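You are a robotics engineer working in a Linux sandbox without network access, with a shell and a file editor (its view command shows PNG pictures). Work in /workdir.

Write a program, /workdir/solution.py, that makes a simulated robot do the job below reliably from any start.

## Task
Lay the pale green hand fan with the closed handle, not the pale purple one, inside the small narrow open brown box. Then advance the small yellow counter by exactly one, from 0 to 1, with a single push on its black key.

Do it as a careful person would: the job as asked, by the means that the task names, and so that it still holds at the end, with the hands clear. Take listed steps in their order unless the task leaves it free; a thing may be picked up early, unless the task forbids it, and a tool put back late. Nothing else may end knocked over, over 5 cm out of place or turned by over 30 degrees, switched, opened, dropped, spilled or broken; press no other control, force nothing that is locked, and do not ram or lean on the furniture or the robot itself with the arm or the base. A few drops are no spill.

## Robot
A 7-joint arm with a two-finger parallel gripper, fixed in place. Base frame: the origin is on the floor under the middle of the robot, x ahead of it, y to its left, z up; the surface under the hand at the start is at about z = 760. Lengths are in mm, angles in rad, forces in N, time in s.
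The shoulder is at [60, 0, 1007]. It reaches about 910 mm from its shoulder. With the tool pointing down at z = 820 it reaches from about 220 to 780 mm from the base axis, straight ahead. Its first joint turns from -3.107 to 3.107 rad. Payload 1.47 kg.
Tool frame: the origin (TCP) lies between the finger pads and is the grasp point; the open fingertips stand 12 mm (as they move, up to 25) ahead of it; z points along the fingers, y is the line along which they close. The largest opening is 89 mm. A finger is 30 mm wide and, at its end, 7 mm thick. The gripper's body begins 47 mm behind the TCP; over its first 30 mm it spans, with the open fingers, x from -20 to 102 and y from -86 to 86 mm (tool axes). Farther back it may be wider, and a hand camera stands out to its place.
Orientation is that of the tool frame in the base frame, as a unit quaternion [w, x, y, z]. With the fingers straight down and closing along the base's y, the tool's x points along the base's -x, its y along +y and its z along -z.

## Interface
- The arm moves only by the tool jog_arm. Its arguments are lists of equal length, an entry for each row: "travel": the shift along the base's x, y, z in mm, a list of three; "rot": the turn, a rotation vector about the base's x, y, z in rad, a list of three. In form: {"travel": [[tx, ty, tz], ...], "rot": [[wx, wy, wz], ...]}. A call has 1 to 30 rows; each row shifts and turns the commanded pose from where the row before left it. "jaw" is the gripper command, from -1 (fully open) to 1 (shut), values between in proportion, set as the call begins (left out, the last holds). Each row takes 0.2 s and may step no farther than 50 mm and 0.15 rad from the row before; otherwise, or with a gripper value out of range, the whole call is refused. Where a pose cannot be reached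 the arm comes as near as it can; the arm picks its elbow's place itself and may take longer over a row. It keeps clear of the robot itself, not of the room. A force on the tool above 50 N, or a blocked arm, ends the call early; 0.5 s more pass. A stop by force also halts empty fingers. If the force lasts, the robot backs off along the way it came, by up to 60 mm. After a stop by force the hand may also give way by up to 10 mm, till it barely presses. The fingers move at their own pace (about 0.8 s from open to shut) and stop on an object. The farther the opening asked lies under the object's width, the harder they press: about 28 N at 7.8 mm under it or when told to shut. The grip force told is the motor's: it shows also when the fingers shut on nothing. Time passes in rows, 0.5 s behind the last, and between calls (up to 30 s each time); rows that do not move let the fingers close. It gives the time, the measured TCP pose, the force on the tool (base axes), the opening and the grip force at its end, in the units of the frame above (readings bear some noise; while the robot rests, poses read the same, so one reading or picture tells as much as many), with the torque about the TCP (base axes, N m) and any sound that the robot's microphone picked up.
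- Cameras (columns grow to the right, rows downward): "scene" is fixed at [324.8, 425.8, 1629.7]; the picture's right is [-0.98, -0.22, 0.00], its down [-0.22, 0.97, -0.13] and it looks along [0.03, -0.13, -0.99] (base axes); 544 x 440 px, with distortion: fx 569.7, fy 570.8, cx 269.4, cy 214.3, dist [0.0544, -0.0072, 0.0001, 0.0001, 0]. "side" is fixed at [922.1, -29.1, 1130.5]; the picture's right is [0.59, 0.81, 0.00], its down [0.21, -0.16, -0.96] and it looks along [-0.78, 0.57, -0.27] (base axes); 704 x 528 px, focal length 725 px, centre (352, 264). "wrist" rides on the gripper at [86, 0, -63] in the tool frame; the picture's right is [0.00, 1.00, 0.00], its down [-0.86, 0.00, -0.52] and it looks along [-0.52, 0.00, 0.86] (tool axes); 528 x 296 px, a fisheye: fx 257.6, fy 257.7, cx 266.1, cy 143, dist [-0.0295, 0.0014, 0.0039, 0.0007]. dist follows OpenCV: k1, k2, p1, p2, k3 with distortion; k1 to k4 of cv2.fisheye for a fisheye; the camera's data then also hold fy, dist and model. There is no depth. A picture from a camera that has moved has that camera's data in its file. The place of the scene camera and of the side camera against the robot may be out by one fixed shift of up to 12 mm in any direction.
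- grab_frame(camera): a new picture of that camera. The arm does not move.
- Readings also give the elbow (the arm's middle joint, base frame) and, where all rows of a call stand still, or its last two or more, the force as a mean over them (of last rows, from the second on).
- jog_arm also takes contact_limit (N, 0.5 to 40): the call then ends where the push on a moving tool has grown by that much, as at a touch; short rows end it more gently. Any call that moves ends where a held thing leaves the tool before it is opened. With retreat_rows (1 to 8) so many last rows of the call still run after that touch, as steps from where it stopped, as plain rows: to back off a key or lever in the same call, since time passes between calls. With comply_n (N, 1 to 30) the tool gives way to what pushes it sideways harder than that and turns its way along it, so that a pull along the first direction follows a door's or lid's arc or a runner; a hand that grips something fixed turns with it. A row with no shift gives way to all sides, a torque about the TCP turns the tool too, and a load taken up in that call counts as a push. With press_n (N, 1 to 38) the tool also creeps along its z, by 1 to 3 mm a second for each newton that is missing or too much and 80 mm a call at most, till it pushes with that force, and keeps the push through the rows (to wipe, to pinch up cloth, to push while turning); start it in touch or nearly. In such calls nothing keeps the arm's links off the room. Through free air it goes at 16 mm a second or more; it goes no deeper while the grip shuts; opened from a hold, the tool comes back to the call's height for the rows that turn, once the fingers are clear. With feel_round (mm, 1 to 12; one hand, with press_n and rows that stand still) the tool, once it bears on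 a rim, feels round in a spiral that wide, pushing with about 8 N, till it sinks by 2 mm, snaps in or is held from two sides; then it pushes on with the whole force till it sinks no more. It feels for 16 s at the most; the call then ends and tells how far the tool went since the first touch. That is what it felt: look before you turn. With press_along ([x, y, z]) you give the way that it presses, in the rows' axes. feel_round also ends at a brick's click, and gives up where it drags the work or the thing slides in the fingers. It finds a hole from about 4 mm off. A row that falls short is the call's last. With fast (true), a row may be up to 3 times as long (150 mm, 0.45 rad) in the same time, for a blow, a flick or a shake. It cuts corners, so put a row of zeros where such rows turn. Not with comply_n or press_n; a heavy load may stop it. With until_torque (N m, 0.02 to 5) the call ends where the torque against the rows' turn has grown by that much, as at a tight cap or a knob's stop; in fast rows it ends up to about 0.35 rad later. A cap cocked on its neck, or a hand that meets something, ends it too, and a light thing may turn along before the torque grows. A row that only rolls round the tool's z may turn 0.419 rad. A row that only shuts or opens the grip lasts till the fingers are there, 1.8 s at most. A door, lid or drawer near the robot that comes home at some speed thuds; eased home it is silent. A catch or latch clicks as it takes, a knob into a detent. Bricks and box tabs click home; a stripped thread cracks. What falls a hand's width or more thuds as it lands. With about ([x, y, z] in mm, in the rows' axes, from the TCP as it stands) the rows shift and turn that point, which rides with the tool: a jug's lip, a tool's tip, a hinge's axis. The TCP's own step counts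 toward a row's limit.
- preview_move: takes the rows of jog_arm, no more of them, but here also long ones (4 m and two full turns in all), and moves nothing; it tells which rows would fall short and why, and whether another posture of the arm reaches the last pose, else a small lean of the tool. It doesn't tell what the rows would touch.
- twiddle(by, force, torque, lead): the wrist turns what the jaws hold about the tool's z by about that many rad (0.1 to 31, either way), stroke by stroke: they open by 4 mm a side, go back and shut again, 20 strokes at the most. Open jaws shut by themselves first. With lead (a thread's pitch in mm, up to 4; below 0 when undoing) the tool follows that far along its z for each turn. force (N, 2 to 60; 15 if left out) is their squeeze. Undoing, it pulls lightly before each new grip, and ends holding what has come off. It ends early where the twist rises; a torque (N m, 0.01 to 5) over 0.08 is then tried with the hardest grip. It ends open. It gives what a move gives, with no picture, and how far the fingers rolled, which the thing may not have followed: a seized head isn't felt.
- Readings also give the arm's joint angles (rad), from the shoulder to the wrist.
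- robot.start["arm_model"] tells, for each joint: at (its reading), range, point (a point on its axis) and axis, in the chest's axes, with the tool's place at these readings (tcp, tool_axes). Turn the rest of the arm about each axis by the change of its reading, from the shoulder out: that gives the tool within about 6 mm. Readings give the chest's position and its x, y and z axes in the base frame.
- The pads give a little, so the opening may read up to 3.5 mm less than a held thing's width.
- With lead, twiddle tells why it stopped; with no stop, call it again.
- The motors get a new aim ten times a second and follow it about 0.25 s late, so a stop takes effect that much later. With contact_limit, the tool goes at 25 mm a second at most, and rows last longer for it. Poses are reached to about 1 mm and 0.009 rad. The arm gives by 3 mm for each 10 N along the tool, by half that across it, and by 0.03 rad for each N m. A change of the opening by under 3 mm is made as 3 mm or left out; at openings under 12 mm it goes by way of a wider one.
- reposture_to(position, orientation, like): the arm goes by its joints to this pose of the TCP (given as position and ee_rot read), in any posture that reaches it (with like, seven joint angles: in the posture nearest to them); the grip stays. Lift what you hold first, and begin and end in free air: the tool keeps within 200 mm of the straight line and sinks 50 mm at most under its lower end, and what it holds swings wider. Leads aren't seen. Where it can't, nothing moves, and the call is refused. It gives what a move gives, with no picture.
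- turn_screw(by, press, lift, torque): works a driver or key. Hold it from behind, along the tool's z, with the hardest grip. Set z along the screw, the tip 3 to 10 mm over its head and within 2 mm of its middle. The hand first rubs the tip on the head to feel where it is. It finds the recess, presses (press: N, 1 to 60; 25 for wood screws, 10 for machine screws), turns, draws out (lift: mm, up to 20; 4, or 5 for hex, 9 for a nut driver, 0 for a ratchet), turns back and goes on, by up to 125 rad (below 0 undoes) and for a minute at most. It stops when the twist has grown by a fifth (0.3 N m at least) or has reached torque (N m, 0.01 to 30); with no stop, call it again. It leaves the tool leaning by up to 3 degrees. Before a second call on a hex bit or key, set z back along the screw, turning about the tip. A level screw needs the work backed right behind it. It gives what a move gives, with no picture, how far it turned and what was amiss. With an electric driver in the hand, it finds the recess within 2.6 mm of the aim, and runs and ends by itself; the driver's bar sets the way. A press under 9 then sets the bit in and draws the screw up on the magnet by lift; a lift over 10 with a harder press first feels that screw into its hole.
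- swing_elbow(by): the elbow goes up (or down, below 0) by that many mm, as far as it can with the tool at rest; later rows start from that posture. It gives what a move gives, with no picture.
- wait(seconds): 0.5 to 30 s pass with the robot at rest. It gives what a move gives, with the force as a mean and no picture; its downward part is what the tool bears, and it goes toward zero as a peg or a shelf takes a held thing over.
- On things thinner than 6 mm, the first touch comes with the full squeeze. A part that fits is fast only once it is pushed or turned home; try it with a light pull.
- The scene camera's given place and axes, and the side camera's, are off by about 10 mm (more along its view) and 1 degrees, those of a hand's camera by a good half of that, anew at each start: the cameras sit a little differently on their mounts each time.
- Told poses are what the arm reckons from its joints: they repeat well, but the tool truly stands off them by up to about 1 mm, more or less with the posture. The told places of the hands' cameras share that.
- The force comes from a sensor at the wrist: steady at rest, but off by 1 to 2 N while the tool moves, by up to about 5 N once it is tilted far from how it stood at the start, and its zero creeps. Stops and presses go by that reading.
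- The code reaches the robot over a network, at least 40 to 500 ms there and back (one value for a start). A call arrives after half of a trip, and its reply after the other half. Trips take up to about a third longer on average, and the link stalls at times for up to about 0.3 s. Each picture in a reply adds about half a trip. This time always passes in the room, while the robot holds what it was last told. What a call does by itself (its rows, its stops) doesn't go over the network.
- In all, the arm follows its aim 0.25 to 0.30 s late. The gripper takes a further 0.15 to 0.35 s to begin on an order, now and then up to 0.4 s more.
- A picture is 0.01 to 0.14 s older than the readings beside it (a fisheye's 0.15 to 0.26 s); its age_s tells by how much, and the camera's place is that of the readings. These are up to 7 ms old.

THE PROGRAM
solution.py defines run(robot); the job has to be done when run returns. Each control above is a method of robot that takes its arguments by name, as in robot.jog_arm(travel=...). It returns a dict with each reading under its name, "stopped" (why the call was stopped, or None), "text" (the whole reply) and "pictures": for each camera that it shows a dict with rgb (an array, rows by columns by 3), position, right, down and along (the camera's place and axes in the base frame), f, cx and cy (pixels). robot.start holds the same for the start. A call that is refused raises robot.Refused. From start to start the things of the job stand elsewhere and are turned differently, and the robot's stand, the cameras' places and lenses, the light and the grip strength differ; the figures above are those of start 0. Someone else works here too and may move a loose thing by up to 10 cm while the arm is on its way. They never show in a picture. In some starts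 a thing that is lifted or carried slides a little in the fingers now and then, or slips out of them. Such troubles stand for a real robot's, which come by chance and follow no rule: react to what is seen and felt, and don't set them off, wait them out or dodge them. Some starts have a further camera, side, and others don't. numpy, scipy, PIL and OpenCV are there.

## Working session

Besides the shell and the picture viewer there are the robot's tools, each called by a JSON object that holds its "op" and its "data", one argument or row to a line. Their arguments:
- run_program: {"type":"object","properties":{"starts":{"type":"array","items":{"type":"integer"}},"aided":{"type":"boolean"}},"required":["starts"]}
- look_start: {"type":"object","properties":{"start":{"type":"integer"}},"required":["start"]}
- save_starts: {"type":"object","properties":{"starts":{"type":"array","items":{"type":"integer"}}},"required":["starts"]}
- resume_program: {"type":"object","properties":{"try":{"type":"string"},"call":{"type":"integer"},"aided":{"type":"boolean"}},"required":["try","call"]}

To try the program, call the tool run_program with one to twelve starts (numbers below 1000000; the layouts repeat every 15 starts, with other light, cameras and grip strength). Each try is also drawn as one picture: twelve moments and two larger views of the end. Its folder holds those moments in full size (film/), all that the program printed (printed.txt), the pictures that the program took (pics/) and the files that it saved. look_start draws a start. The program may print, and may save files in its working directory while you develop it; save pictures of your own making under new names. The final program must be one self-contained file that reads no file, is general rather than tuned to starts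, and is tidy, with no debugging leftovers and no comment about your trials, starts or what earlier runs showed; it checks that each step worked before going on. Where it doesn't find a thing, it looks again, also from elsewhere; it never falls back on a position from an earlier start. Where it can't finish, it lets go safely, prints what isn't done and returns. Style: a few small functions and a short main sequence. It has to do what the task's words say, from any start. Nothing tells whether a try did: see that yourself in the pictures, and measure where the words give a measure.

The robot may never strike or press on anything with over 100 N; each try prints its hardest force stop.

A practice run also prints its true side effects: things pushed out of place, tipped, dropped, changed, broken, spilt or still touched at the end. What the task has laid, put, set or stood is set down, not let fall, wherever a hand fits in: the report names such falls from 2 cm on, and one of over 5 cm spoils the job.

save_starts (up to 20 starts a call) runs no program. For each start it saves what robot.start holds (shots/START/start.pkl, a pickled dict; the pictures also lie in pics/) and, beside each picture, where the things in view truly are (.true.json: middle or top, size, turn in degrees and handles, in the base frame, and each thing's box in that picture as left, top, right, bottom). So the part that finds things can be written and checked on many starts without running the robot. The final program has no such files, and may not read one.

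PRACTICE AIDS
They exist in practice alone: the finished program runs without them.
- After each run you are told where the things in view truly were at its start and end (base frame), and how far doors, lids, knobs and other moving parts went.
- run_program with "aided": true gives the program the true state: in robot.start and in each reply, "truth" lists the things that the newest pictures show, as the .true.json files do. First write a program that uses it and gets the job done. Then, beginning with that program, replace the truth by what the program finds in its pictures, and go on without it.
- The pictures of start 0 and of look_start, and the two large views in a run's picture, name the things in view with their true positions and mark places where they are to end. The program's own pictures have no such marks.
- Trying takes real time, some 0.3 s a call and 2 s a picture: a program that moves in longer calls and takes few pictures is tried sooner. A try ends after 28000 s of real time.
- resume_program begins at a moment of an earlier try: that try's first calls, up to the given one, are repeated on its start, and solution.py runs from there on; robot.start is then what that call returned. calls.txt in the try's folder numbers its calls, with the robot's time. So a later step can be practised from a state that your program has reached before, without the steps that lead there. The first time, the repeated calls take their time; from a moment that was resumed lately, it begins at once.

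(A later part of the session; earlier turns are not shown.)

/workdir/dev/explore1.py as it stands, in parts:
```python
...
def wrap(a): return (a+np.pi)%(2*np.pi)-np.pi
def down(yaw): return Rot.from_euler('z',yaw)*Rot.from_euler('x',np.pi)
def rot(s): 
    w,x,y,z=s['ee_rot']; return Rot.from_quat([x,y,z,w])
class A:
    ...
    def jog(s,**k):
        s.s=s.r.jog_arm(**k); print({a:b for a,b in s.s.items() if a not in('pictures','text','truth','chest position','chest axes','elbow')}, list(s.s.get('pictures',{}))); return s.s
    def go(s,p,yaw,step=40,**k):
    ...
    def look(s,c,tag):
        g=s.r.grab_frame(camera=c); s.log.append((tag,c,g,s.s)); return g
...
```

View /workdir/dev/m.png

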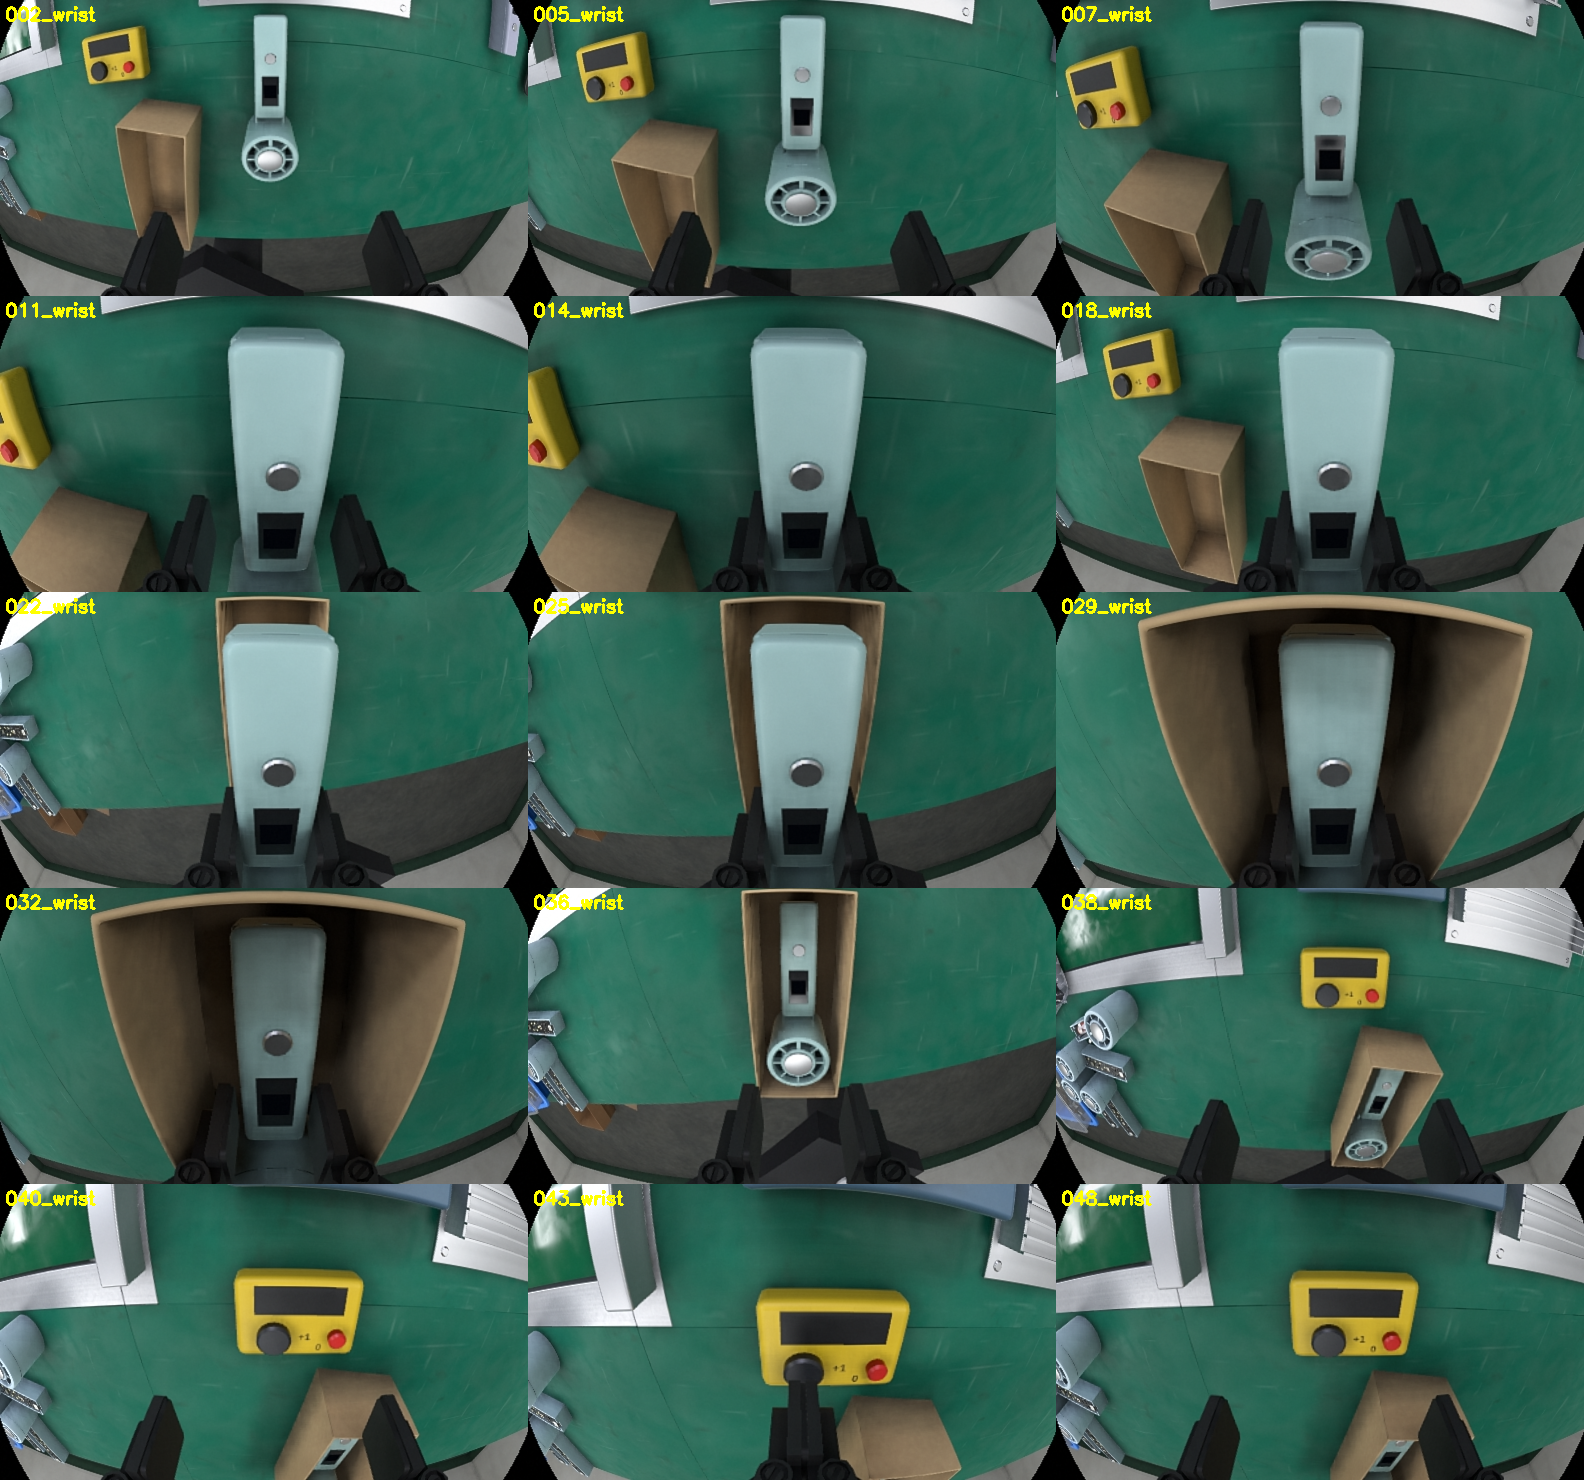

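View /workdir/dev/m2.png

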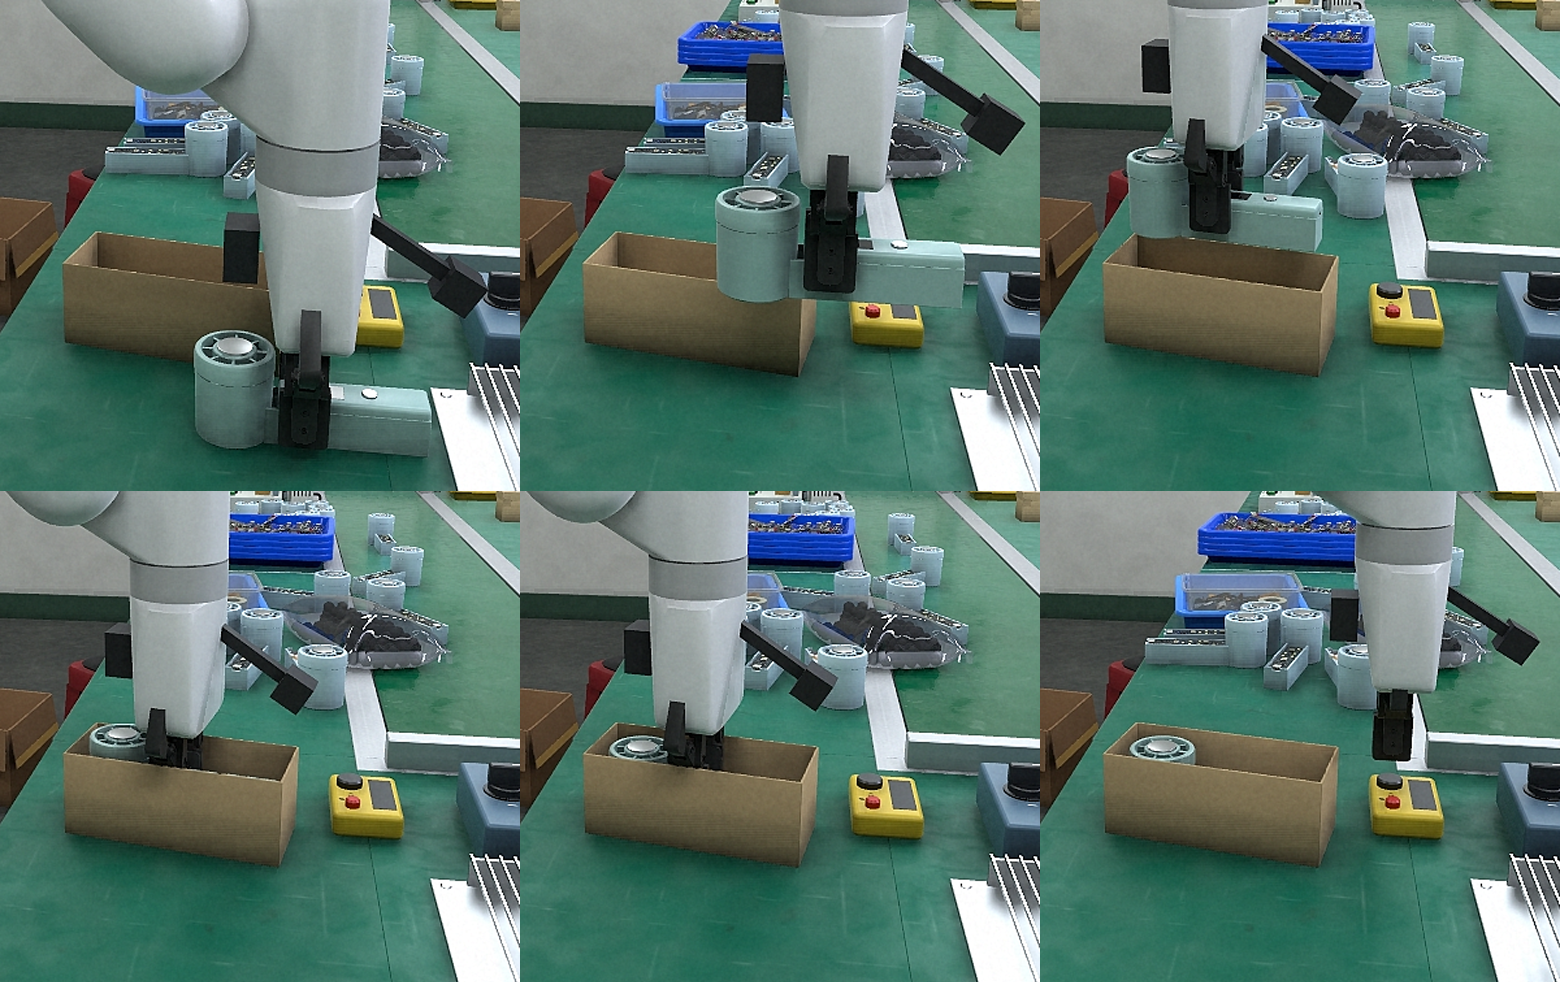

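```bash
cd /workdir; python3 - <<'E'
s=open('dev/explore1.py').read()
s=s[:s.index('def run')]
s=s.replace("print({a:b for a,b in s.s.items() if a not in('pictures','text','truth','chest position','chest axes','elbow')}, list(s.s.get('pictures',{})))","print({a:b for a,b in s.s.items() if a not in('pictures','text','truth','chest position','chest axes','elbow','joint angles','ee_rot','torque') and 'allow' not in a})")
open('dev/base.py','w').write(s)
s+='''
def tr(g,n): return [t for t in g['truth'] if t['name']==n and 'centre' in t]
def lean_to(a,p,R,n=6,**k):
    p0=np.array(a.s['position']); d=(R*rot(a.s).inv()).as_rotvec()
    return a.jog(travel=[((np.array(p)-p0)/n).tolist()]*n,rot=[(d/n).tolist()]*n,**k)
def run(robot):
    a=A(robot)
    T={t['name']:t for t in robot.start['truth'] if 'centre' in t}
    fan=[t for t in robot.start['truth'] if t['name']=='finished fan'][0]
    fy=np.radians(fan['yaw']); fc=np.array(fan['centre']); u=np.array([np.cos(fy),np.sin(fy),0])
    g=fc-4*u
    a.go([g[0],g[1],900],fy); a.look('wrist','fan1')
    b=T['fan box']; by=np.radians(b['yaw']+90); bc=np.array(b['centre'])
    if abs(wrap(by-np.arctan2(bc[1],bc[0]-60)))>np.pi/2: by+=np.pi
    v=np.array([np.cos(by),np.sin(by),0]); q=bc-4*v
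    rad=np.array([q[0]-60,q[1],0]); rad/=np.linalg.norm(rad); ax=np.cross([0,0,-1],rad)
    for z in (890,812):
      for l in (0,4,6,7,8,9,10,12):
        R=Rot.from_rotvec(ax*np.radians(l))*down(by)
        r=robot.preview_move(travel=[(np.array([q[0],q[1],z])-a.s['position']).tolist()],rot=[(R*rot(a.s).inv()).as_rotvec().tolist()])
        print(z,l,{k:v for k,v in r.items() if k not in('truth','pictures')})
    a.go([g[0],g[1],830],fy,jaw=-0.3)
    a.go([g[0],g[1],805],fy,contact_limit=8)
    print(robot.wait(seconds=1)['text'])
    a.jog(travel=[[0,0,0]],rot=[[0,0,0]],jaw=1); a.look('wrist','held')
    a.go([g[0],g[1],905],fy); print(tr(a.look('wrist','held'),'finished fan'))
    print(robot.wait(seconds=1)['text'])
    q1=q-rad*70
    a.go([q1[0],q1[1],905],by); print(tr(a.look('wrist','box'),'finished fan'))
    R=Rot.from_rotvec(ax*np.radians(10))*down(by)
    q2=q-rad*7
    lean_to(a,[q2[0],q2[1],890],R); print(a.s['joint angles'],tr(a.look('wrist','box'),'finished fan'));a.look('side','s')
    R=Rot.from_rotvec(ax*np.radians(8))*down(by)
    q2=q-rad*3
    lean_to(a,[q2[0],q2[1],805],R,contact_limit=4);  print(a.s['joint angles'],tr(a.look('wrist','box'),'finished fan'));a.look('side','s')
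    a.jog(travel=[[0,0,0]],rot=[[0,0,0]],jaw=0.22); print(tr(a.look('wrist','box'),'finished fan'))
    lean_to(a,[q2[0]-5,q2[1],890],R); gg=a.look('wrist','box'); print(tr(gg,'finished fan'),tr(gg,'fan box'))
    k=T['count key']['handles'][0]; cy=np.radians(T['tally counter']['yaw']+90)
    a.go([k[0],k[1],900],cy,jaw=-1); a.look('wrist','cnt')
    a.go([k[0],k[1],819],cy,jaw=1); a.look('wrist','cnt')
    for i in range(11):
        a.jog(travel=[[0,0,-1],[0,0,0],[0,0,0]],rot=[[0,0,0]]*3)
        print([t['now'] for t in tr(a.look('wrist','cnt'),'count key')]) if i>3 else 0
    for i in range(6):
        a.jog(travel=[[0,0,1.5],[0,0,0],[0,0,0]],rot=[[0,0,0]]*3)
    a.go([k[0],k[1],850],cy,jaw=-1); a.look('wrist','cnt')
    pickle.dump(a.log,open('log.pkl','wb'))
'''
open('solution.py','w').write(s)
E
```

```text
(no output)
```

{"op": "run_program", "data": {
  "starts": [14],
  "aided": true
}}

```text
start 14: the program crashed; ended at 7 s after 2 calls; force stops 0; side effects: none; picture: runs/003_start14/film.png
truly, at the start (base frame, mm): finished fan middle [566.0, 425.0, 792.0], turned 45.0 degrees; fan box top [802.0, 112.0, 761.0], turned 32.0 degrees; count key middle [461.0, 583.0, 785.0], slid to -0.0 (shut 0.0, open 2.0)
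truly, at the end (base frame, mm): finished fan middle [566.0, 425.0, 792.0], turned 45.0 degrees; fan box top [802.0, 112.0, 761.0], turned 32.0 degrees; count key middle [461.0, 583.0, 785.0], slid to -0.0 (shut 0.0, open 2.0); handle cover middle [586.0, 445.0, 790.0], turned 45.0 degrees; green fan power button middle [593.0, 452.0, 794.0], slid to -0.0 (shut 0.0, open 1.0); fan impeller middle [530.0, 389.0, 783.0], turned to 0.0 degrees (shut 0.0, open 360.0); zero key middle [490.0, 554.0, 785.0], slid to -0.0 (shut 0.0, open 2.0); tally counter middle [481.0, 580.0, 771.0], turned -45.0 degrees; air tester switch middle [570.0, 641.0, 811.0], turned to 0.0 degrees (shut 0.0, open 90.0); vane wheel middle [763.0, 594.0, 985.0], turned to 0.0 degrees (shut 0.0, open 360.0); fan box middle [802.0, 112.0, 795.0], turned 32.0 degrees
truly, parts that move: count key slides from 0 (shut) to 2 (open) mm: -0 at the start, -0 to -0 on the way, -0 at the end; fan impeller turns from 0 (shut) to 360 (open) degrees: 0 at the start, 0 to 0 on the way, 0 at the end; zero key slides from 0 (shut) to 2 (open) mm: -0 at the start, -0 to -0 on the way, -0 at the end; air tester switch turns from 0 (shut) to 90 (open) degrees: 0 at the start, 0 to 0 on the way, 0 at the end; vane wheel turns from 0 (shut) to 360 (open) degrees: 0 at the start, 0 to 0 on the way, 0 at the end; green fan power button slides from 0 (shut) to 1 (open) mm: -0 at the start, -0 to -0 on the way, -0 at the end
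{'stopped': None, 't': 6.5, 'position': [562.3, 421.0, 899.0], 'contact_force': [-0.1, -0.1, -0.3], 'opening': 88.7, 'grip_force': 0.1}
Traceback (most recent call last):
  File "solution.py", line 37, in run
    b=T['fan box']; by=np.radians(b['yaw']+90); bc=np.array(b['centre'])
      ~^^^^^^^^^^^
KeyError: 'fan box'
```

```bash
cd /workdir; sed -i "s/b=T\['fan box'\]; by=np.radians(b\['yaw'\]+90); bc=np.array(b\['centre'\])/b=[t for t in robot.start['truth'] if 'top' in t][0]; by=np.radians(b['yaw']+90); bc=np.array(b['top'])/; s/cy=np.radians(T\['tally counter'\]\['yaw'\]+90)/cy=np.radians(45)/" solution.py; cp solution.py dev/explore2.py
```

```text
(no output)
```

{"op": "run_program", "data": {
  "starts": [14],
  "aided": true
}}

```text
start 14: the program ran to its end; ended at 60 s after 68 calls; force stops 0; side effects: none; picture: runs/004_start14/film.png
truly, at the start (base frame, mm): finished fan middle [566.0, 425.0, 792.0], turned 45.0 degrees; fan box top [802.0, 112.0, 761.0], turned 32.0 degrees; count key middle [461.0, 583.0, 785.0], slid to -0.0 (shut 0.0, open 2.0)
truly, at the end (base frame, mm): finished fan middle [801.0, 111.0, 796.0], turned -58.0 degrees; fan box top [799.0, 110.0, 761.0], turned 32.0 degrees; count key middle [461.0, 583.0, 785.0], slid to -0.0 (shut 0.0, open 2.0); zero key middle [490.0, 554.0, 785.0], slid to -0.0 (shut 0.0, open 2.0); tally counter middle [481.0, 580.0, 771.0], turned -45.0 degrees; air tester switch middle [570.0, 641.0, 811.0], turned to 0.0 degrees (shut 0.0, open 90.0); bare fan housing middle [220.0, 786.0, 792.0], turned 147.0 degrees; vane wheel middle [763.0, 594.0, 985.0], turned to 0.0 degrees (shut 0.0, open 360.0); wired board middle [144.0, 754.0, 783.0], turned -57.0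 degrees; wired fan middle [129.0, 776.0, 792.0], turned -57.0 degrees; wired fan middle [38.0, 713.0, 792.0], turned -131.0 degrees
truly, parts that move: count key slides from 0 (shut) to 2 (open) mm: -0 at the start, -0 to 2 on the way, -0 at the end; fan impeller turns from 0 (shut) to 360 (open) degrees: 0 at the start, 0 to 5.4 on the way, 5.4 at the end; zero key slides from 0 (shut) to 2 (open) mm: -0 at the start, -0 to -0 on the way, -0 at the end; air tester switch turns from 0 (shut) to 90 (open) degrees: 0 at the start, 0 to 0 on the way, 0 at the end; vane wheel turns from 0 (shut) to 360 (open) degrees: 0 at the start, 0 to 0 on the way, 0 at the end; green fan power button slides from 0 (shut) to 1 (open) mm: -0 at the start, -0 to -0 on the way, -0 at the end; purple fan power button slides from 0 (shut) to 1 (open) mm: -0 at the start, -0 to -0 on the way, -0 at the end
act_force': [-0.1, 0.0, 0.4], 'mean force': [-0.01, 0.02, 0.25], 'opening': 0.0, 'grip_force': 21.5}
{'stopped': None, 't': 43.7, 'position': [461.0, 582.5, 814.2], 'contact_force': [0.2, -0.1, 0.9], 'mean force': [0.16, -0.1, 0.7], 'opening': 0.0, 'grip_force': 21.7}
[-0.0]
{'stopped': None, 't': 45.0, 'position': [461.0, 582.5, 813.7], 'contact_force': [0.1, -0.3, 1.4], 'mean force': [-0.11, -0.43, 1.48], 'opening': 0.0, 'grip_force': 22.1}
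[0.5]
{'stopped': None, 't': 46.3, 'position': [461.2, 582.5, 813.1], 'contact_force': [0.2, -0.4, 2.0], 'mean force': [-0.11, -0.44, 1.86], 'opening': 0.0, 'grip_force': 21.7}
[1.2]
{'stopped': None, 't': 47.6, 'position': [461.3, 582.6, 812.3], 'contact_force': [-0.2, -0.6, 3.2], 'mean force': [-0.25, -0.62, 3.08], 'opening': 0.0, 'grip_force': 22.1}
[2.0]
{'stopped': None, 't': 48.9, 'position': [461.3, 582.6, 812.2], 'contact_force': [-0.6, -1.2, 3.9], 'mean force': [-0.59, -1.09, 4.03], 'opening': 0.0, 'grip_force': 21.7}
[2.0]
{'stopped': None, 't': 50.2, 'position': [461.3, 582.7, 812.2], 'contact_force': [-1.0, -1.6, 5.5], 'mean force': [-1.1, -1.68, 5.32], 'opening': 0.0, 'grip_force': 22.0}
[2.0]
{'stopped': None, 't': 51.5, 'position': [461.4, 582.7, 812.1], 'contact_force': [-1.4, -1.9, 6.6], 'mean force': [-1.39, -2.08, 6.58], 'opening': 0.0, 'grip_force': 21.9}
[2.0]
{'stopped': None, 't': 52.9, 'position': [461.4, 582.8, 812.2], 'contact_force': [-0.6, -1.3, 4.0], 'mean force': [-0.77, -1.25, 4.7], 'opening': 0.0, 'grip_force': 22.0}
{'stopped': None, 't': 54.1, 'position': [461.5, 582.8, 812.3], 'contact_force': [-0.2, -0.8, 3.0], 'mean force': [-0.18, -0.5, 2.93], 'opening': 0.0, 'grip_force': 22.5}
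{'stopped': None, 't': 55.2, 'position': [461.5, 582.9, 813.3], 'contact_force': [-0.1, -0.1, 2.0], 'mean force': [0.02, -0.18, 2.08], 'opening': 0.0, 'grip_force': 21.8}
{'stopped': None, 't': 56.4, 'position': [461.2, 582.7, 814.2], 'contact_force': [-0.1, -0.3, 0.4], 'mean force': [0.01, -0.28, 0.72], 'opening': 0.0, 'grip_force': 22.2}
{'stopped': None, 't': 57.6, 'position': [461.5, 582.8, 815.3], 'contact_force': [-0.1, 0.1, 0.2], 'mean force': [0.01, -0.13, 0.24], 'opening': 0.0, 'grip_force': 22.0}
{'stopped': None, 't': 58.8, 'position': [461.3, 582.5, 817.5], 'contact_force': [0.4, -0.2, 0.2], 'mean force': [0.27, -0.16, 0.17], 'opening': 0.0, 'grip_force': 21.7}
{'stopped': None, 't': 60.4, 'position': [461.1, 582.9, 849.4], 'contact_force': [0.4, -0.2, 0.3], 'opening': 88.7, 'grip_force': 0.1}
```

```bash
cd /workdir; cat runs/004_start14/printed.txt | grep -v '^chest\|^elbow\|^joint' | cut -c1-420
```

```text
{'stopped': None, 't': 6.5, 'position': [562.3, 421.0, 899.0], 'contact_force': [-0.1, -0.1, -0.3], 'opening': 88.7, 'grip_force': 0.1}
890 0 {'stopped': None, 'text': 'would fall short: row 1 (row 1: the arm is stretched; short by 86.0 mm and 0.401 rad; no clear posture reaches the last pose from here; it does with the tool turned by [0.279, -0.436, 0.0] rad about the base axes)', 'would fall short': 'row 1 (row 1: the arm is stretched; short by 86.0 mm and 0.401 rad; no clear posture reaches the last pose from here; it does with the tool turned by 
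890 4 {'stopped': None, 'text': 'would fall short: row 1 (row 1: the arm is stretched; short by 49.0 mm and 0.227 rad; no clear posture reaches the last pose from here; it does with the tool turned by [0.279, -0.436, 0.017] rad about the base axes)', 'would fall short': 'row 1 (row 1: the arm is stretched; short by 49.0 mm and 0.227 rad; no clear posture reaches the last pose from here; it does with the tool turned b
890 6 {'stopped': None, 'text': 'would fall short: row 1 (row 1: the arm is stretched; short by 29.0 mm and 0.14 rad; no clear posture reaches the last pose from here; it does with the tool turned by [0.14, -0.227, 0.017] rad about the base axes)', 'would fall short': 'row 1 (row 1: the arm is stretched; short by 29.0 mm and 0.14 rad; no clear posture reaches the last pose from here; it does with the tool turned by [
890 7 {'stopped': None, 'text': 'would fall short: row 1 (row 1: the arm is stretched; short by 11.0 mm and 0.052 rad; no clear posture reaches the last pose from here; it does with the tool turned by [0.14, -0.227, 0.017] rad about the base axes)', 'would fall short': 'row 1 (row 1: the arm is stretched; short by 11.0 mm and 0.052 rad; no clear posture reaches the last pose from here; it does with the tool turned by
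890 8 {'stopped': None, 'text': 'every row is in reach', 'every row is in reach': ''}
890 9 {'stopped': None, 'text': 'every row is in reach', 'every row is in reach': ''}
890 10 {'stopped': None, 'text': 'every row is in reach', 'every row is in reach': ''}
890 12 {'stopped': None, 'text': 'every row is in reach', 'every row is in reach': ''}
812 0 {'stopped': None, 'text': 'would fall short: row 1 (row 1: the arm is stretched; short by 66.0 mm and 0.314 rad; no clear posture reaches the last pose from here; it does with the tool turned by [0.279, -0.436, 0.0] rad about the base axes)', 'would fall short': 'row 1 (row 1: the arm is stretched; short by 66.0 mm and 0.314 rad; no clear posture reaches the last pose from here; it does with the tool turned by 
812 4 {'stopped': None, 'text': 'would fall short: row 1 (row 1: the arm is stretched; short by 23.0 mm and 0.105 rad; no clear posture reaches the last pose from here; it does with the tool turned by [0.14, -0.227, 0.0] rad about the base axes)', 'would fall short': 'row 1 (row 1: the arm is stretched; short by 23.0 mm and 0.105 rad; no clear posture reaches the last pose from here; it does with the tool turned by [
812 6 {'stopped': None, 'text': 'every row is in reach', 'every row is in reach': ''}
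812 7 {'stopped': None, 'text': 'every row is in reach', 'every row is in reach': ''}
812 8 {'stopped': None, 'text': 'every row is in reach', 'every row is in reach': ''}
812 9 {'stopped': None, 'text': 'every row is in reach', 'every row is in reach': ''}
812 10 {'stopped': None, 'text': 'every row is in reach', 'every row is in reach': ''}
812 12 {'stopped': None, 'text': 'every row is in reach', 'every row is in reach': ''}
{'stopped': None, 't': 9.3, 'position': [563.5, 422.5, 830.0], 'contact_force': [0.0, -0.1, 0.1], 'opening': 58.0, 'grip_force': 0.1}
{'stopped': None, 't': 10.9, 'position': [562.6, 422.6, 805.1], 'contact_force': [0.2, 0.1, 0.0], 'opening': 58.0, 'grip_force': 0.1}
t: 12.5
position: [562.8, 422.5, 805.3]
ee_rot: [-0.001, 0.924, 0.383, 0.001]
contact_force: [0.3, 0.0, 0.0]
mean force: [-0.03, 0.02, -0.02]
torque: [0.0, 0.05, 0.0]
opening: 58.0
grip_force: 0.1
{'stopped': None, 't': 14.4, 'position': [562.6, 422.6, 805.5], 'contact_force': [-1.2, -0.8, 0.3], 'mean force': [0.09, -0.27, 0.19], 'opening': 28.8, 'grip_force': 27.7}
{'stopped': None, 't': 15.9, 'position': [564.0, 421.3, 904.8], 'contact_force': [0.0, -0.3, -1.3], 'opening': 28.8, 'grip_force': 27.7}
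[{'name': 'finished fan', 'centre': [567.0, 424.0, 891.0], 'size': [155.0, 54.0, 64.0], 'yaw': 45.0, 'tilt': 0, 'foot_top_z': [859.0, 923.0]}]
t: 17.6
position: [563.9, 421.4, 904.5]
ee_rot: [0.0, 0.924, 0.383, 0.001]
contact_force: [-0.2, -0.4, -1.5]
mean force: [-0.02, -0.26, -1.45]
torque: [0.05, -0.02, 0.0]
opening: 28.8
grip_force: 27.9
{'stopped': None, 't': 21.5, 'position': [729.9, 105.6, 904.6], 'contact_force': [-0.2, 0.1, -1.2], 'opening': 28.8, 'grip_force': 27.5}
[{'name': 'finished fan', 'centre': [732.0, 102.0, 891.0], 'size': [155.0, 54.0, 64.0], 'yaw': -58.0, 'tilt': 0, 'foot_top_z': [859.0, 923.0]}, {'name': 'finished fan', 'centre': [995.0, 221.0, 792.0], 'size': [155.0, 54.0, 64.0], 'yaw': -131.0, 'tilt': 0, 'foot_top_z': [760.0, 824.0]}]
{'stopped': None, 't': 23.4, 'position': [792.9, 113.7, 890.6], 'contact_force': [0.3, -0.9, -1.4], 'opening': 28.8, 'grip_force': 28.2}
[-2.641, -1.162, 2.168, 0.771, 0.918, 1.332, 0.894] [{'name': 'finished fan', 'centre': [797.0, 111.0, 877.0], 'size': [155.0, 54.0, 64.0], 'yaw': -59.0, 'tilt': 10, 'foot_top_z': [837.0, 917.0]}, {'name': 'finished fan', 'centre': [995.0, 221.0, 792.0], 'size': [155.0, 54.0, 64.0], 'yaw': -131.0, 'tilt': 0, 'foot_top_z': [760.0, 824.0]}]
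{'stopped': "stopped in row 6: the force on the tool changed by as much as was asked; the commanded pose now lies on the row's line, as far along as the tool got", 't': 27.6, 'position': [796.7, 115.3, 816.6], 'contact_force': [0.0, -0.2, 0.6], 'opening': 28.8, 'grip_force': 28.4, 'stopped in row 6': "the force on the tool changed by as much as was asked; the commanded pose now lies on the row's line, as far along as
[-2.653, -1.281, 2.185, 0.754, 0.956, 1.257, 0.892] [{'name': 'finished fan', 'centre': [800.0, 112.0, 803.0], 'size': [155.0, 54.0, 64.0], 'yaw': -58.0, 'tilt': 8, 'foot_top_z': [763.0, 843.0]}, {'name': 'finished fan', 'centre': [995.0, 221.0, 792.0], 'size': [155.0, 54.0, 64.0], 'yaw': -131.0, 'tilt': 0, 'foot_top_z': [760.0, 824.0]}]
{'stopped': None, 't': 29.8, 'position': [796.9, 115.5, 816.8], 'contact_force': [0.0, 0.7, 2.1], 'mean force': [0.49, 0.12, 0.7], 'opening': 34.4, 'grip_force': 0.1}
[{'name': 'finished fan', 'centre': [801.0, 111.0, 799.0], 'size': [155.0, 54.0, 64.0], 'yaw': -58.0, 'tilt': 5, 'foot_top_z': [765.0, 833.0]}, {'name': 'finished fan', 'centre': [995.0, 221.0, 792.0], 'size': [155.0, 54.0, 64.0], 'yaw': -131.0, 'tilt': 0, 'foot_top_z': [760.0, 824.0]}]
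{'stopped': None, 't': 31.7, 'position': [791.6, 114.0, 888.2], 'contact_force': [0.1, -0.3, -0.1], 'opening': 34.4, 'grip_force': 0.1}
[{'name': 'finished fan', 'centre': [801.0, 111.0, 796.0], 'size': [155.0, 54.0, 64.0], 'yaw': -58.0, 'tilt': 0, 'foot_top_z': [764.0, 827.0]}, {'name': 'finished fan', 'centre': [995.0, 221.0, 792.0], 'size': [155.0, 54.0, 64.0], 'yaw': -131.0, 'tilt': 0, 'foot_top_z': [760.0, 824.0]}] [{'name': 'fan box', 'centre': [799.0, 110.0, 795.0], 'size': [74.0, 176.0, 70.0], 'yaw': 32.0, 'tilt': 0, 'foot_top_z': [760.0, 830
{'stopped': None, 't': 35.6, 'position': [476.3, 561.4, 899.8], 'contact_force': [0.2, -0.1, 0.2], 'opening': 88.7, 'grip_force': 0.1, 'out of reach, approached as far as the arm can': 'row 15 (row 15: the arm is stretched; short by 26.0 mm and 0.087 rad)'}
{'stopped': None, 't': 37.6, 'position': [461.1, 582.6, 819.1], 'contact_force': [0.1, 0.1, 0.2], 'opening': 0.0, 'grip_force': 21.4}
{'stopped': None, 't': 38.9, 'position': [461.2, 582.5, 817.9], 'contact_force': [0.2, 0.0, 0.3], 'mean force': [0.1, 0.04, 0.25], 'opening': 0.0, 'grip_force': 21.7}
{'stopped': None, 't': 40.1, 'position': [461.1, 582.4, 817.0], 'contact_force': [0.2, 0.0, 0.2], 'mean force': [0.14, 0.03, 0.11], 'opening': 0.0, 'grip_force': 22.2}
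{'stopped': None, 't': 41.3, 'position': [461.0, 582.5, 816.1], 'contact_force': [0.2, -0.3, 0.2], 'mean force': [0.03, -0.06, 0.24], 'opening': 0.0, 'grip_force': 21.9}
{'stopped': None, 't': 42.5, 'position': [461.2, 582.5, 815.1], 'contact_force': [-0.1, 0.0, 0.4], 'mean force': [-0.01, 0.02, 0.25], 'opening': 0.0, 'grip_force': 21.5}
{'stopped': None, 't': 43.7, 'position': [461.0, 582.5, 814.2], 'contact_force': [0.2, -0.1, 0.9], 'mean force': [0.16, -0.1, 0.7], 'opening': 0.0, 'grip_force': 21.7}
[-0.0]
{'stopped': None, 't': 45.0, 'position': [461.0, 582.5, 813.7], 'contact_force': [0.1, -0.3, 1.4], 'mean force': [-0.11, -0.43, 1.48], 'opening': 0.0, 'grip_force': 22.1}
[0.5]
{'stopped': None, 't': 46.3, 'position': [461.2, 582.5, 813.1], 'contact_force': [0.2, -0.4, 2.0], 'mean force': [-0.11, -0.44, 1.86], 'opening': 0.0, 'grip_force': 21.7}
[1.2]
{'stopped': None, 't': 47.6, 'position': [461.3, 582.6, 812.3], 'contact_force': [-0.2, -0.6, 3.2], 'mean force': [-0.25, -0.62, 3.08], 'opening': 0.0, 'grip_force': 22.1}
[2.0]
{'stopped': None, 't': 48.9, 'position': [461.3, 582.6, 812.2], 'contact_force': [-0.6, -1.2, 3.9], 'mean force': [-0.59, -1.09, 4.03], 'opening': 0.0, 'grip_force': 21.7}
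[2.0]
{'stopped': None, 't': 50.2, 'position': [461.3, 582.7, 812.2], 'contact_force': [-1.0, -1.6, 5.5], 'mean force': [-1.1, -1.68, 5.32], 'opening': 0.0, 'grip_force': 22.0}
[2.0]
{'stopped': None, 't': 51.5, 'position': [461.4, 582.7, 812.1], 'contact_force': [-1.4, -1.9, 6.6], 'mean force': [-1.39, -2.08, 6.58], 'opening': 0.0, 'grip_force': 21.9}
[2.0]
{'stopped': None, 't': 52.9, 'position': [461.4, 582.8, 812.2], 'contact_force': [-0.6, -1.3, 4.0], 'mean force': [-0.77, -1.25, 4.7], 'opening': 0.0, 'grip_force': 22.0}
{'stopped': None, 't': 54.1, 'position': [461.5, 582.8, 812.3], 'contact_force': [-0.2, -0.8, 3.0], 'mean force': [-0.18, -0.5, 2.93], 'opening': 0.0, 'grip_force': 22.5}
{'stopped': None, 't': 55.2, 'position': [461.5, 582.9, 813.3], 'contact_force': [-0.1, -0.1, 2.0], 'mean force': [0.02, -0.18, 2.08], 'opening': 0.0, 'grip_force': 21.8}
{'stopped': None, 't': 56.4, 'position': [461.2, 582.7, 814.2], 'contact_force': [-0.1, -0.3, 0.4], 'mean force': [0.01, -0.28, 0.72], 'opening': 0.0, 'grip_force': 22.2}
{'stopped': None, 't': 57.6, 'position': [461.5, 582.8, 815.3], 'contact_force': [-0.1, 0.1, 0.2], 'mean force': [0.01, -0.13, 0.24], 'opening': 0.0, 'grip_force': 22.0}
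{'stopped': None, 't': 58.8, 'position': [461.3, 582.5, 817.5], 'contact_force': [0.4, -0.2, 0.2], 'mean force': [0.27, -0.16, 0.17], 'opening': 0.0, 'grip_force': 21.7}
{'stopped': None, 't': 60.4, 'position': [461.1, 582.9, 849.4], 'contact_force': [0.4, -0.2, 0.3], 'opening': 88.7, 'grip_force': 0.1}
```

```bash
cd /workdir; grep -c heard runs/004_start14/printed.txt; python3 - <<'E'
import pickle
L=pickle.load(open('runs/004_start14/log.pkl','rb'))
for tag,c,g,s in L: 
    if 'heard' in g['text'] or 'heard' in s['text']: print(tag,g['text'],s['text'])
print(L[0][2]['text'],L[0][2]['taken'])
E
cat > solution.py <<'E'
import numpy as np, pickle
from scipy.spatial.transform import Rotation as Rot
def wrap(a): return (a+np.pi)%(2*np.pi)-np.pi
def down(yaw): return Rot.from_euler('z',yaw)*Rot.from_euler('x',np.pi)
SH=np.array([60.,0,1007])
def az(p): return np.arctan2(p[1]-SH[1],p[0]-SH[0])
def leaned(p,R,off):
    out=np.array([np.cos(az(p)),np.sin(az(p)),0])
    for l in np.radians(np.arange(0,30,0.25)):
        Q=Rot.from_rotvec(np.cross(out,[0,0,1])*l)*R
        tcp=p-Q.apply(off); z=Q.apply([0,0,1]); v=tcp-247*z-SH
        if np.hypot(v@z,np.linalg.norm(v-(v@z)*z)-76)<641: break
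    return tcp,Q
class A:
    def __init__(s,robot): s.r=robot; s.s=robot.start; s.log=[]; s.truth={}; s.upd(robot.start)
    def upd(s,g):
        for t in g.get('truth',[]):
            n=t['name']+('T' if 'top' in t else '')
            if n=='finished fan' and n in s.truth and np.linalg.norm(np.subtract(t['centre'],s.truth[n]['centre']))>np.linalg.norm(np.subtract(g['truth'][0].get('centre',[0,0,0]),s.truth[n]['centre'])): continue
            if n=='finished fan' and t is not g['truth'][0]: continue
            s.truth[n]=t
    def pose(s):
        w,x,y,z=s.s['ee_rot']; return np.array(s.s['position']),Rot.from_quat([x,y,z,w])
    def jog(s,**k):
        s.s=s.r.jog_arm(**k); s.upd(s.s)
        print(s.s['t'],s.s['position'],s.s['contact_force'],s.s['opening'],s.s['grip_force'],[l[:70] for l in s.s['text'].split('\n') if l.split(':')[0] not in('t','position','ee_rot','contact_force','torque','opening','grip_force','joint angles','elbow','chest position','chest axes','mean force') and 'allow' not in l and 'truth' not in l],s.st()); return s.s
    def st(s):
        f=s.truth['finished fan'];b=s.truth['fan boxT']
        return f['centre'],f['yaw'],f['tilt'],b['top'][:2],b['yaw'],s.truth['count key']['centre'][:2]
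    def go(s,p,yaw,off=(0,0,0),step=35,**k):
        p0,R0=s.pose();p=np.array(p,float); a=p0+R0.apply(off)
        x=R0.apply([1,0,0]);y0=np.arctan2(x[1],x[0])
        j7=s.s['joint angles'][6]
        f0=-j7+wrap(y0-az(a)+j7); f1=wrap(yaw-az(p))
        dy=f1-f0+az(p)-az(a)
        n=int(max(np.linalg.norm(p-a)/step,abs(dy)/0.12,1))+1
        tr=[];ro=[]
        for t in np.arange(1,n+1)/n:
            p1,R1=leaned(a+t*(p-a),down(y0+t*dy),off)
            tr.append((p1-p0).tolist()); ro.append((R1*R0.inv()).as_rotvec().tolist()); p0,R0=p1,R1
        for i in range(0,n,30): s.jog(travel=tr[i:i+30],rot=ro[i:i+30],**k)
    def look(s,c,tag):
        g=s.r.grab_frame(camera=c); s.upd(g); s.log.append((tag,c,g,s.s)); print('  look',tag,s.st(),g.get('heard','')); return g
    def jaw(s,j): s.jog(travel=[[0,0,0]],rot=[[0,0,0]],jaw=j)
def unit(y): return np.array([np.cos(y),np.sin(y),0])
def run(robot):
    a=A(robot)
    try: main(a)
    finally: pickle.dump((robot.start,a.log),open('log.pkl','wb'))
def main(a):
    Z=np.array([0,0,1.])
    def fan():
        f=a.truth['finished fan']; y=np.radians(f['yaw']); g=np.array(f['centre'])-4*unit(y); g[2]=0; return g,y
    def box():
        b=a.truth['fan boxT']; y=np.radians(b['yaw']+90); c=np.array(b['top']); c[2]=0
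        if abs(wrap(y-az(c)))>np.pi/2: y+=np.pi
        return c,y
    g,y=fan(); a.go(g+920*Z,y); a.look('wrist','fan920')
    g,y=fan(); a.go(g+865*Z,y); a.look('wrist','fan865')
    g,y=fan(); a.go(g+850*Z,y,jaw=-0.3); a.go(g+805*Z,y,contact_limit=8); a.look('wrist','fan805')
    a.jaw(1); a.look('wrist','held0')
    a.go(g+905*Z,y); a.look('wrist','held1'); a.look('scene','held1')
    c,y=box(); side=unit(y+np.pi/2); side*=-np.sign(side@unit(az(c)))
    a.go(c+70*side+15*unit(y)+915*Z,y); a.look('wrist','boxside')
    off=(4,0,13)
    c,y=box(); a.go(c+878*Z,y,off); a.look('wrist','hover'); a.look('scene','hover')
    if a.s['opening']<10:
        a.go(c+950*Z,y,jaw=-1); a.look('wrist','lost'); a.look('scene','lost'); return
    c,y=box(); a.go(c+875*Z,y,off); a.go(c+792*Z,y,off,contact_limit=3,step=15); a.look('wrist','down')
    a.jaw(0.22); a.look('wrist','released')
    a.go(c+890*Z,y,off); a.look('wrist','placed')
    k=np.array(a.truth['count key']['centre']); k[2]=0
    a.go(k+880*Z,az(k),jaw=-1); a.look('wrist','cnt880')
    k=np.array(a.truth['count key']['centre']); k[2]=0
    a.go(k+815*Z,az(k),(0,0,25),jaw=1); a.look('wrist','cnt840')
    a.go(k+795*Z,az(k),(0,0,25))
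    a.jog(travel=[[0,0,-2]]*8+[[0,0,10]]*2,rot=[[0,0,0]]*10,contact_limit=5,retreat_rows=2)
    a.go(k+860*Z,az(k),jaw=-1); a.look('wrist','end')
E
cp solution.py dev/aided1.py
```

```text
0
taken 
```

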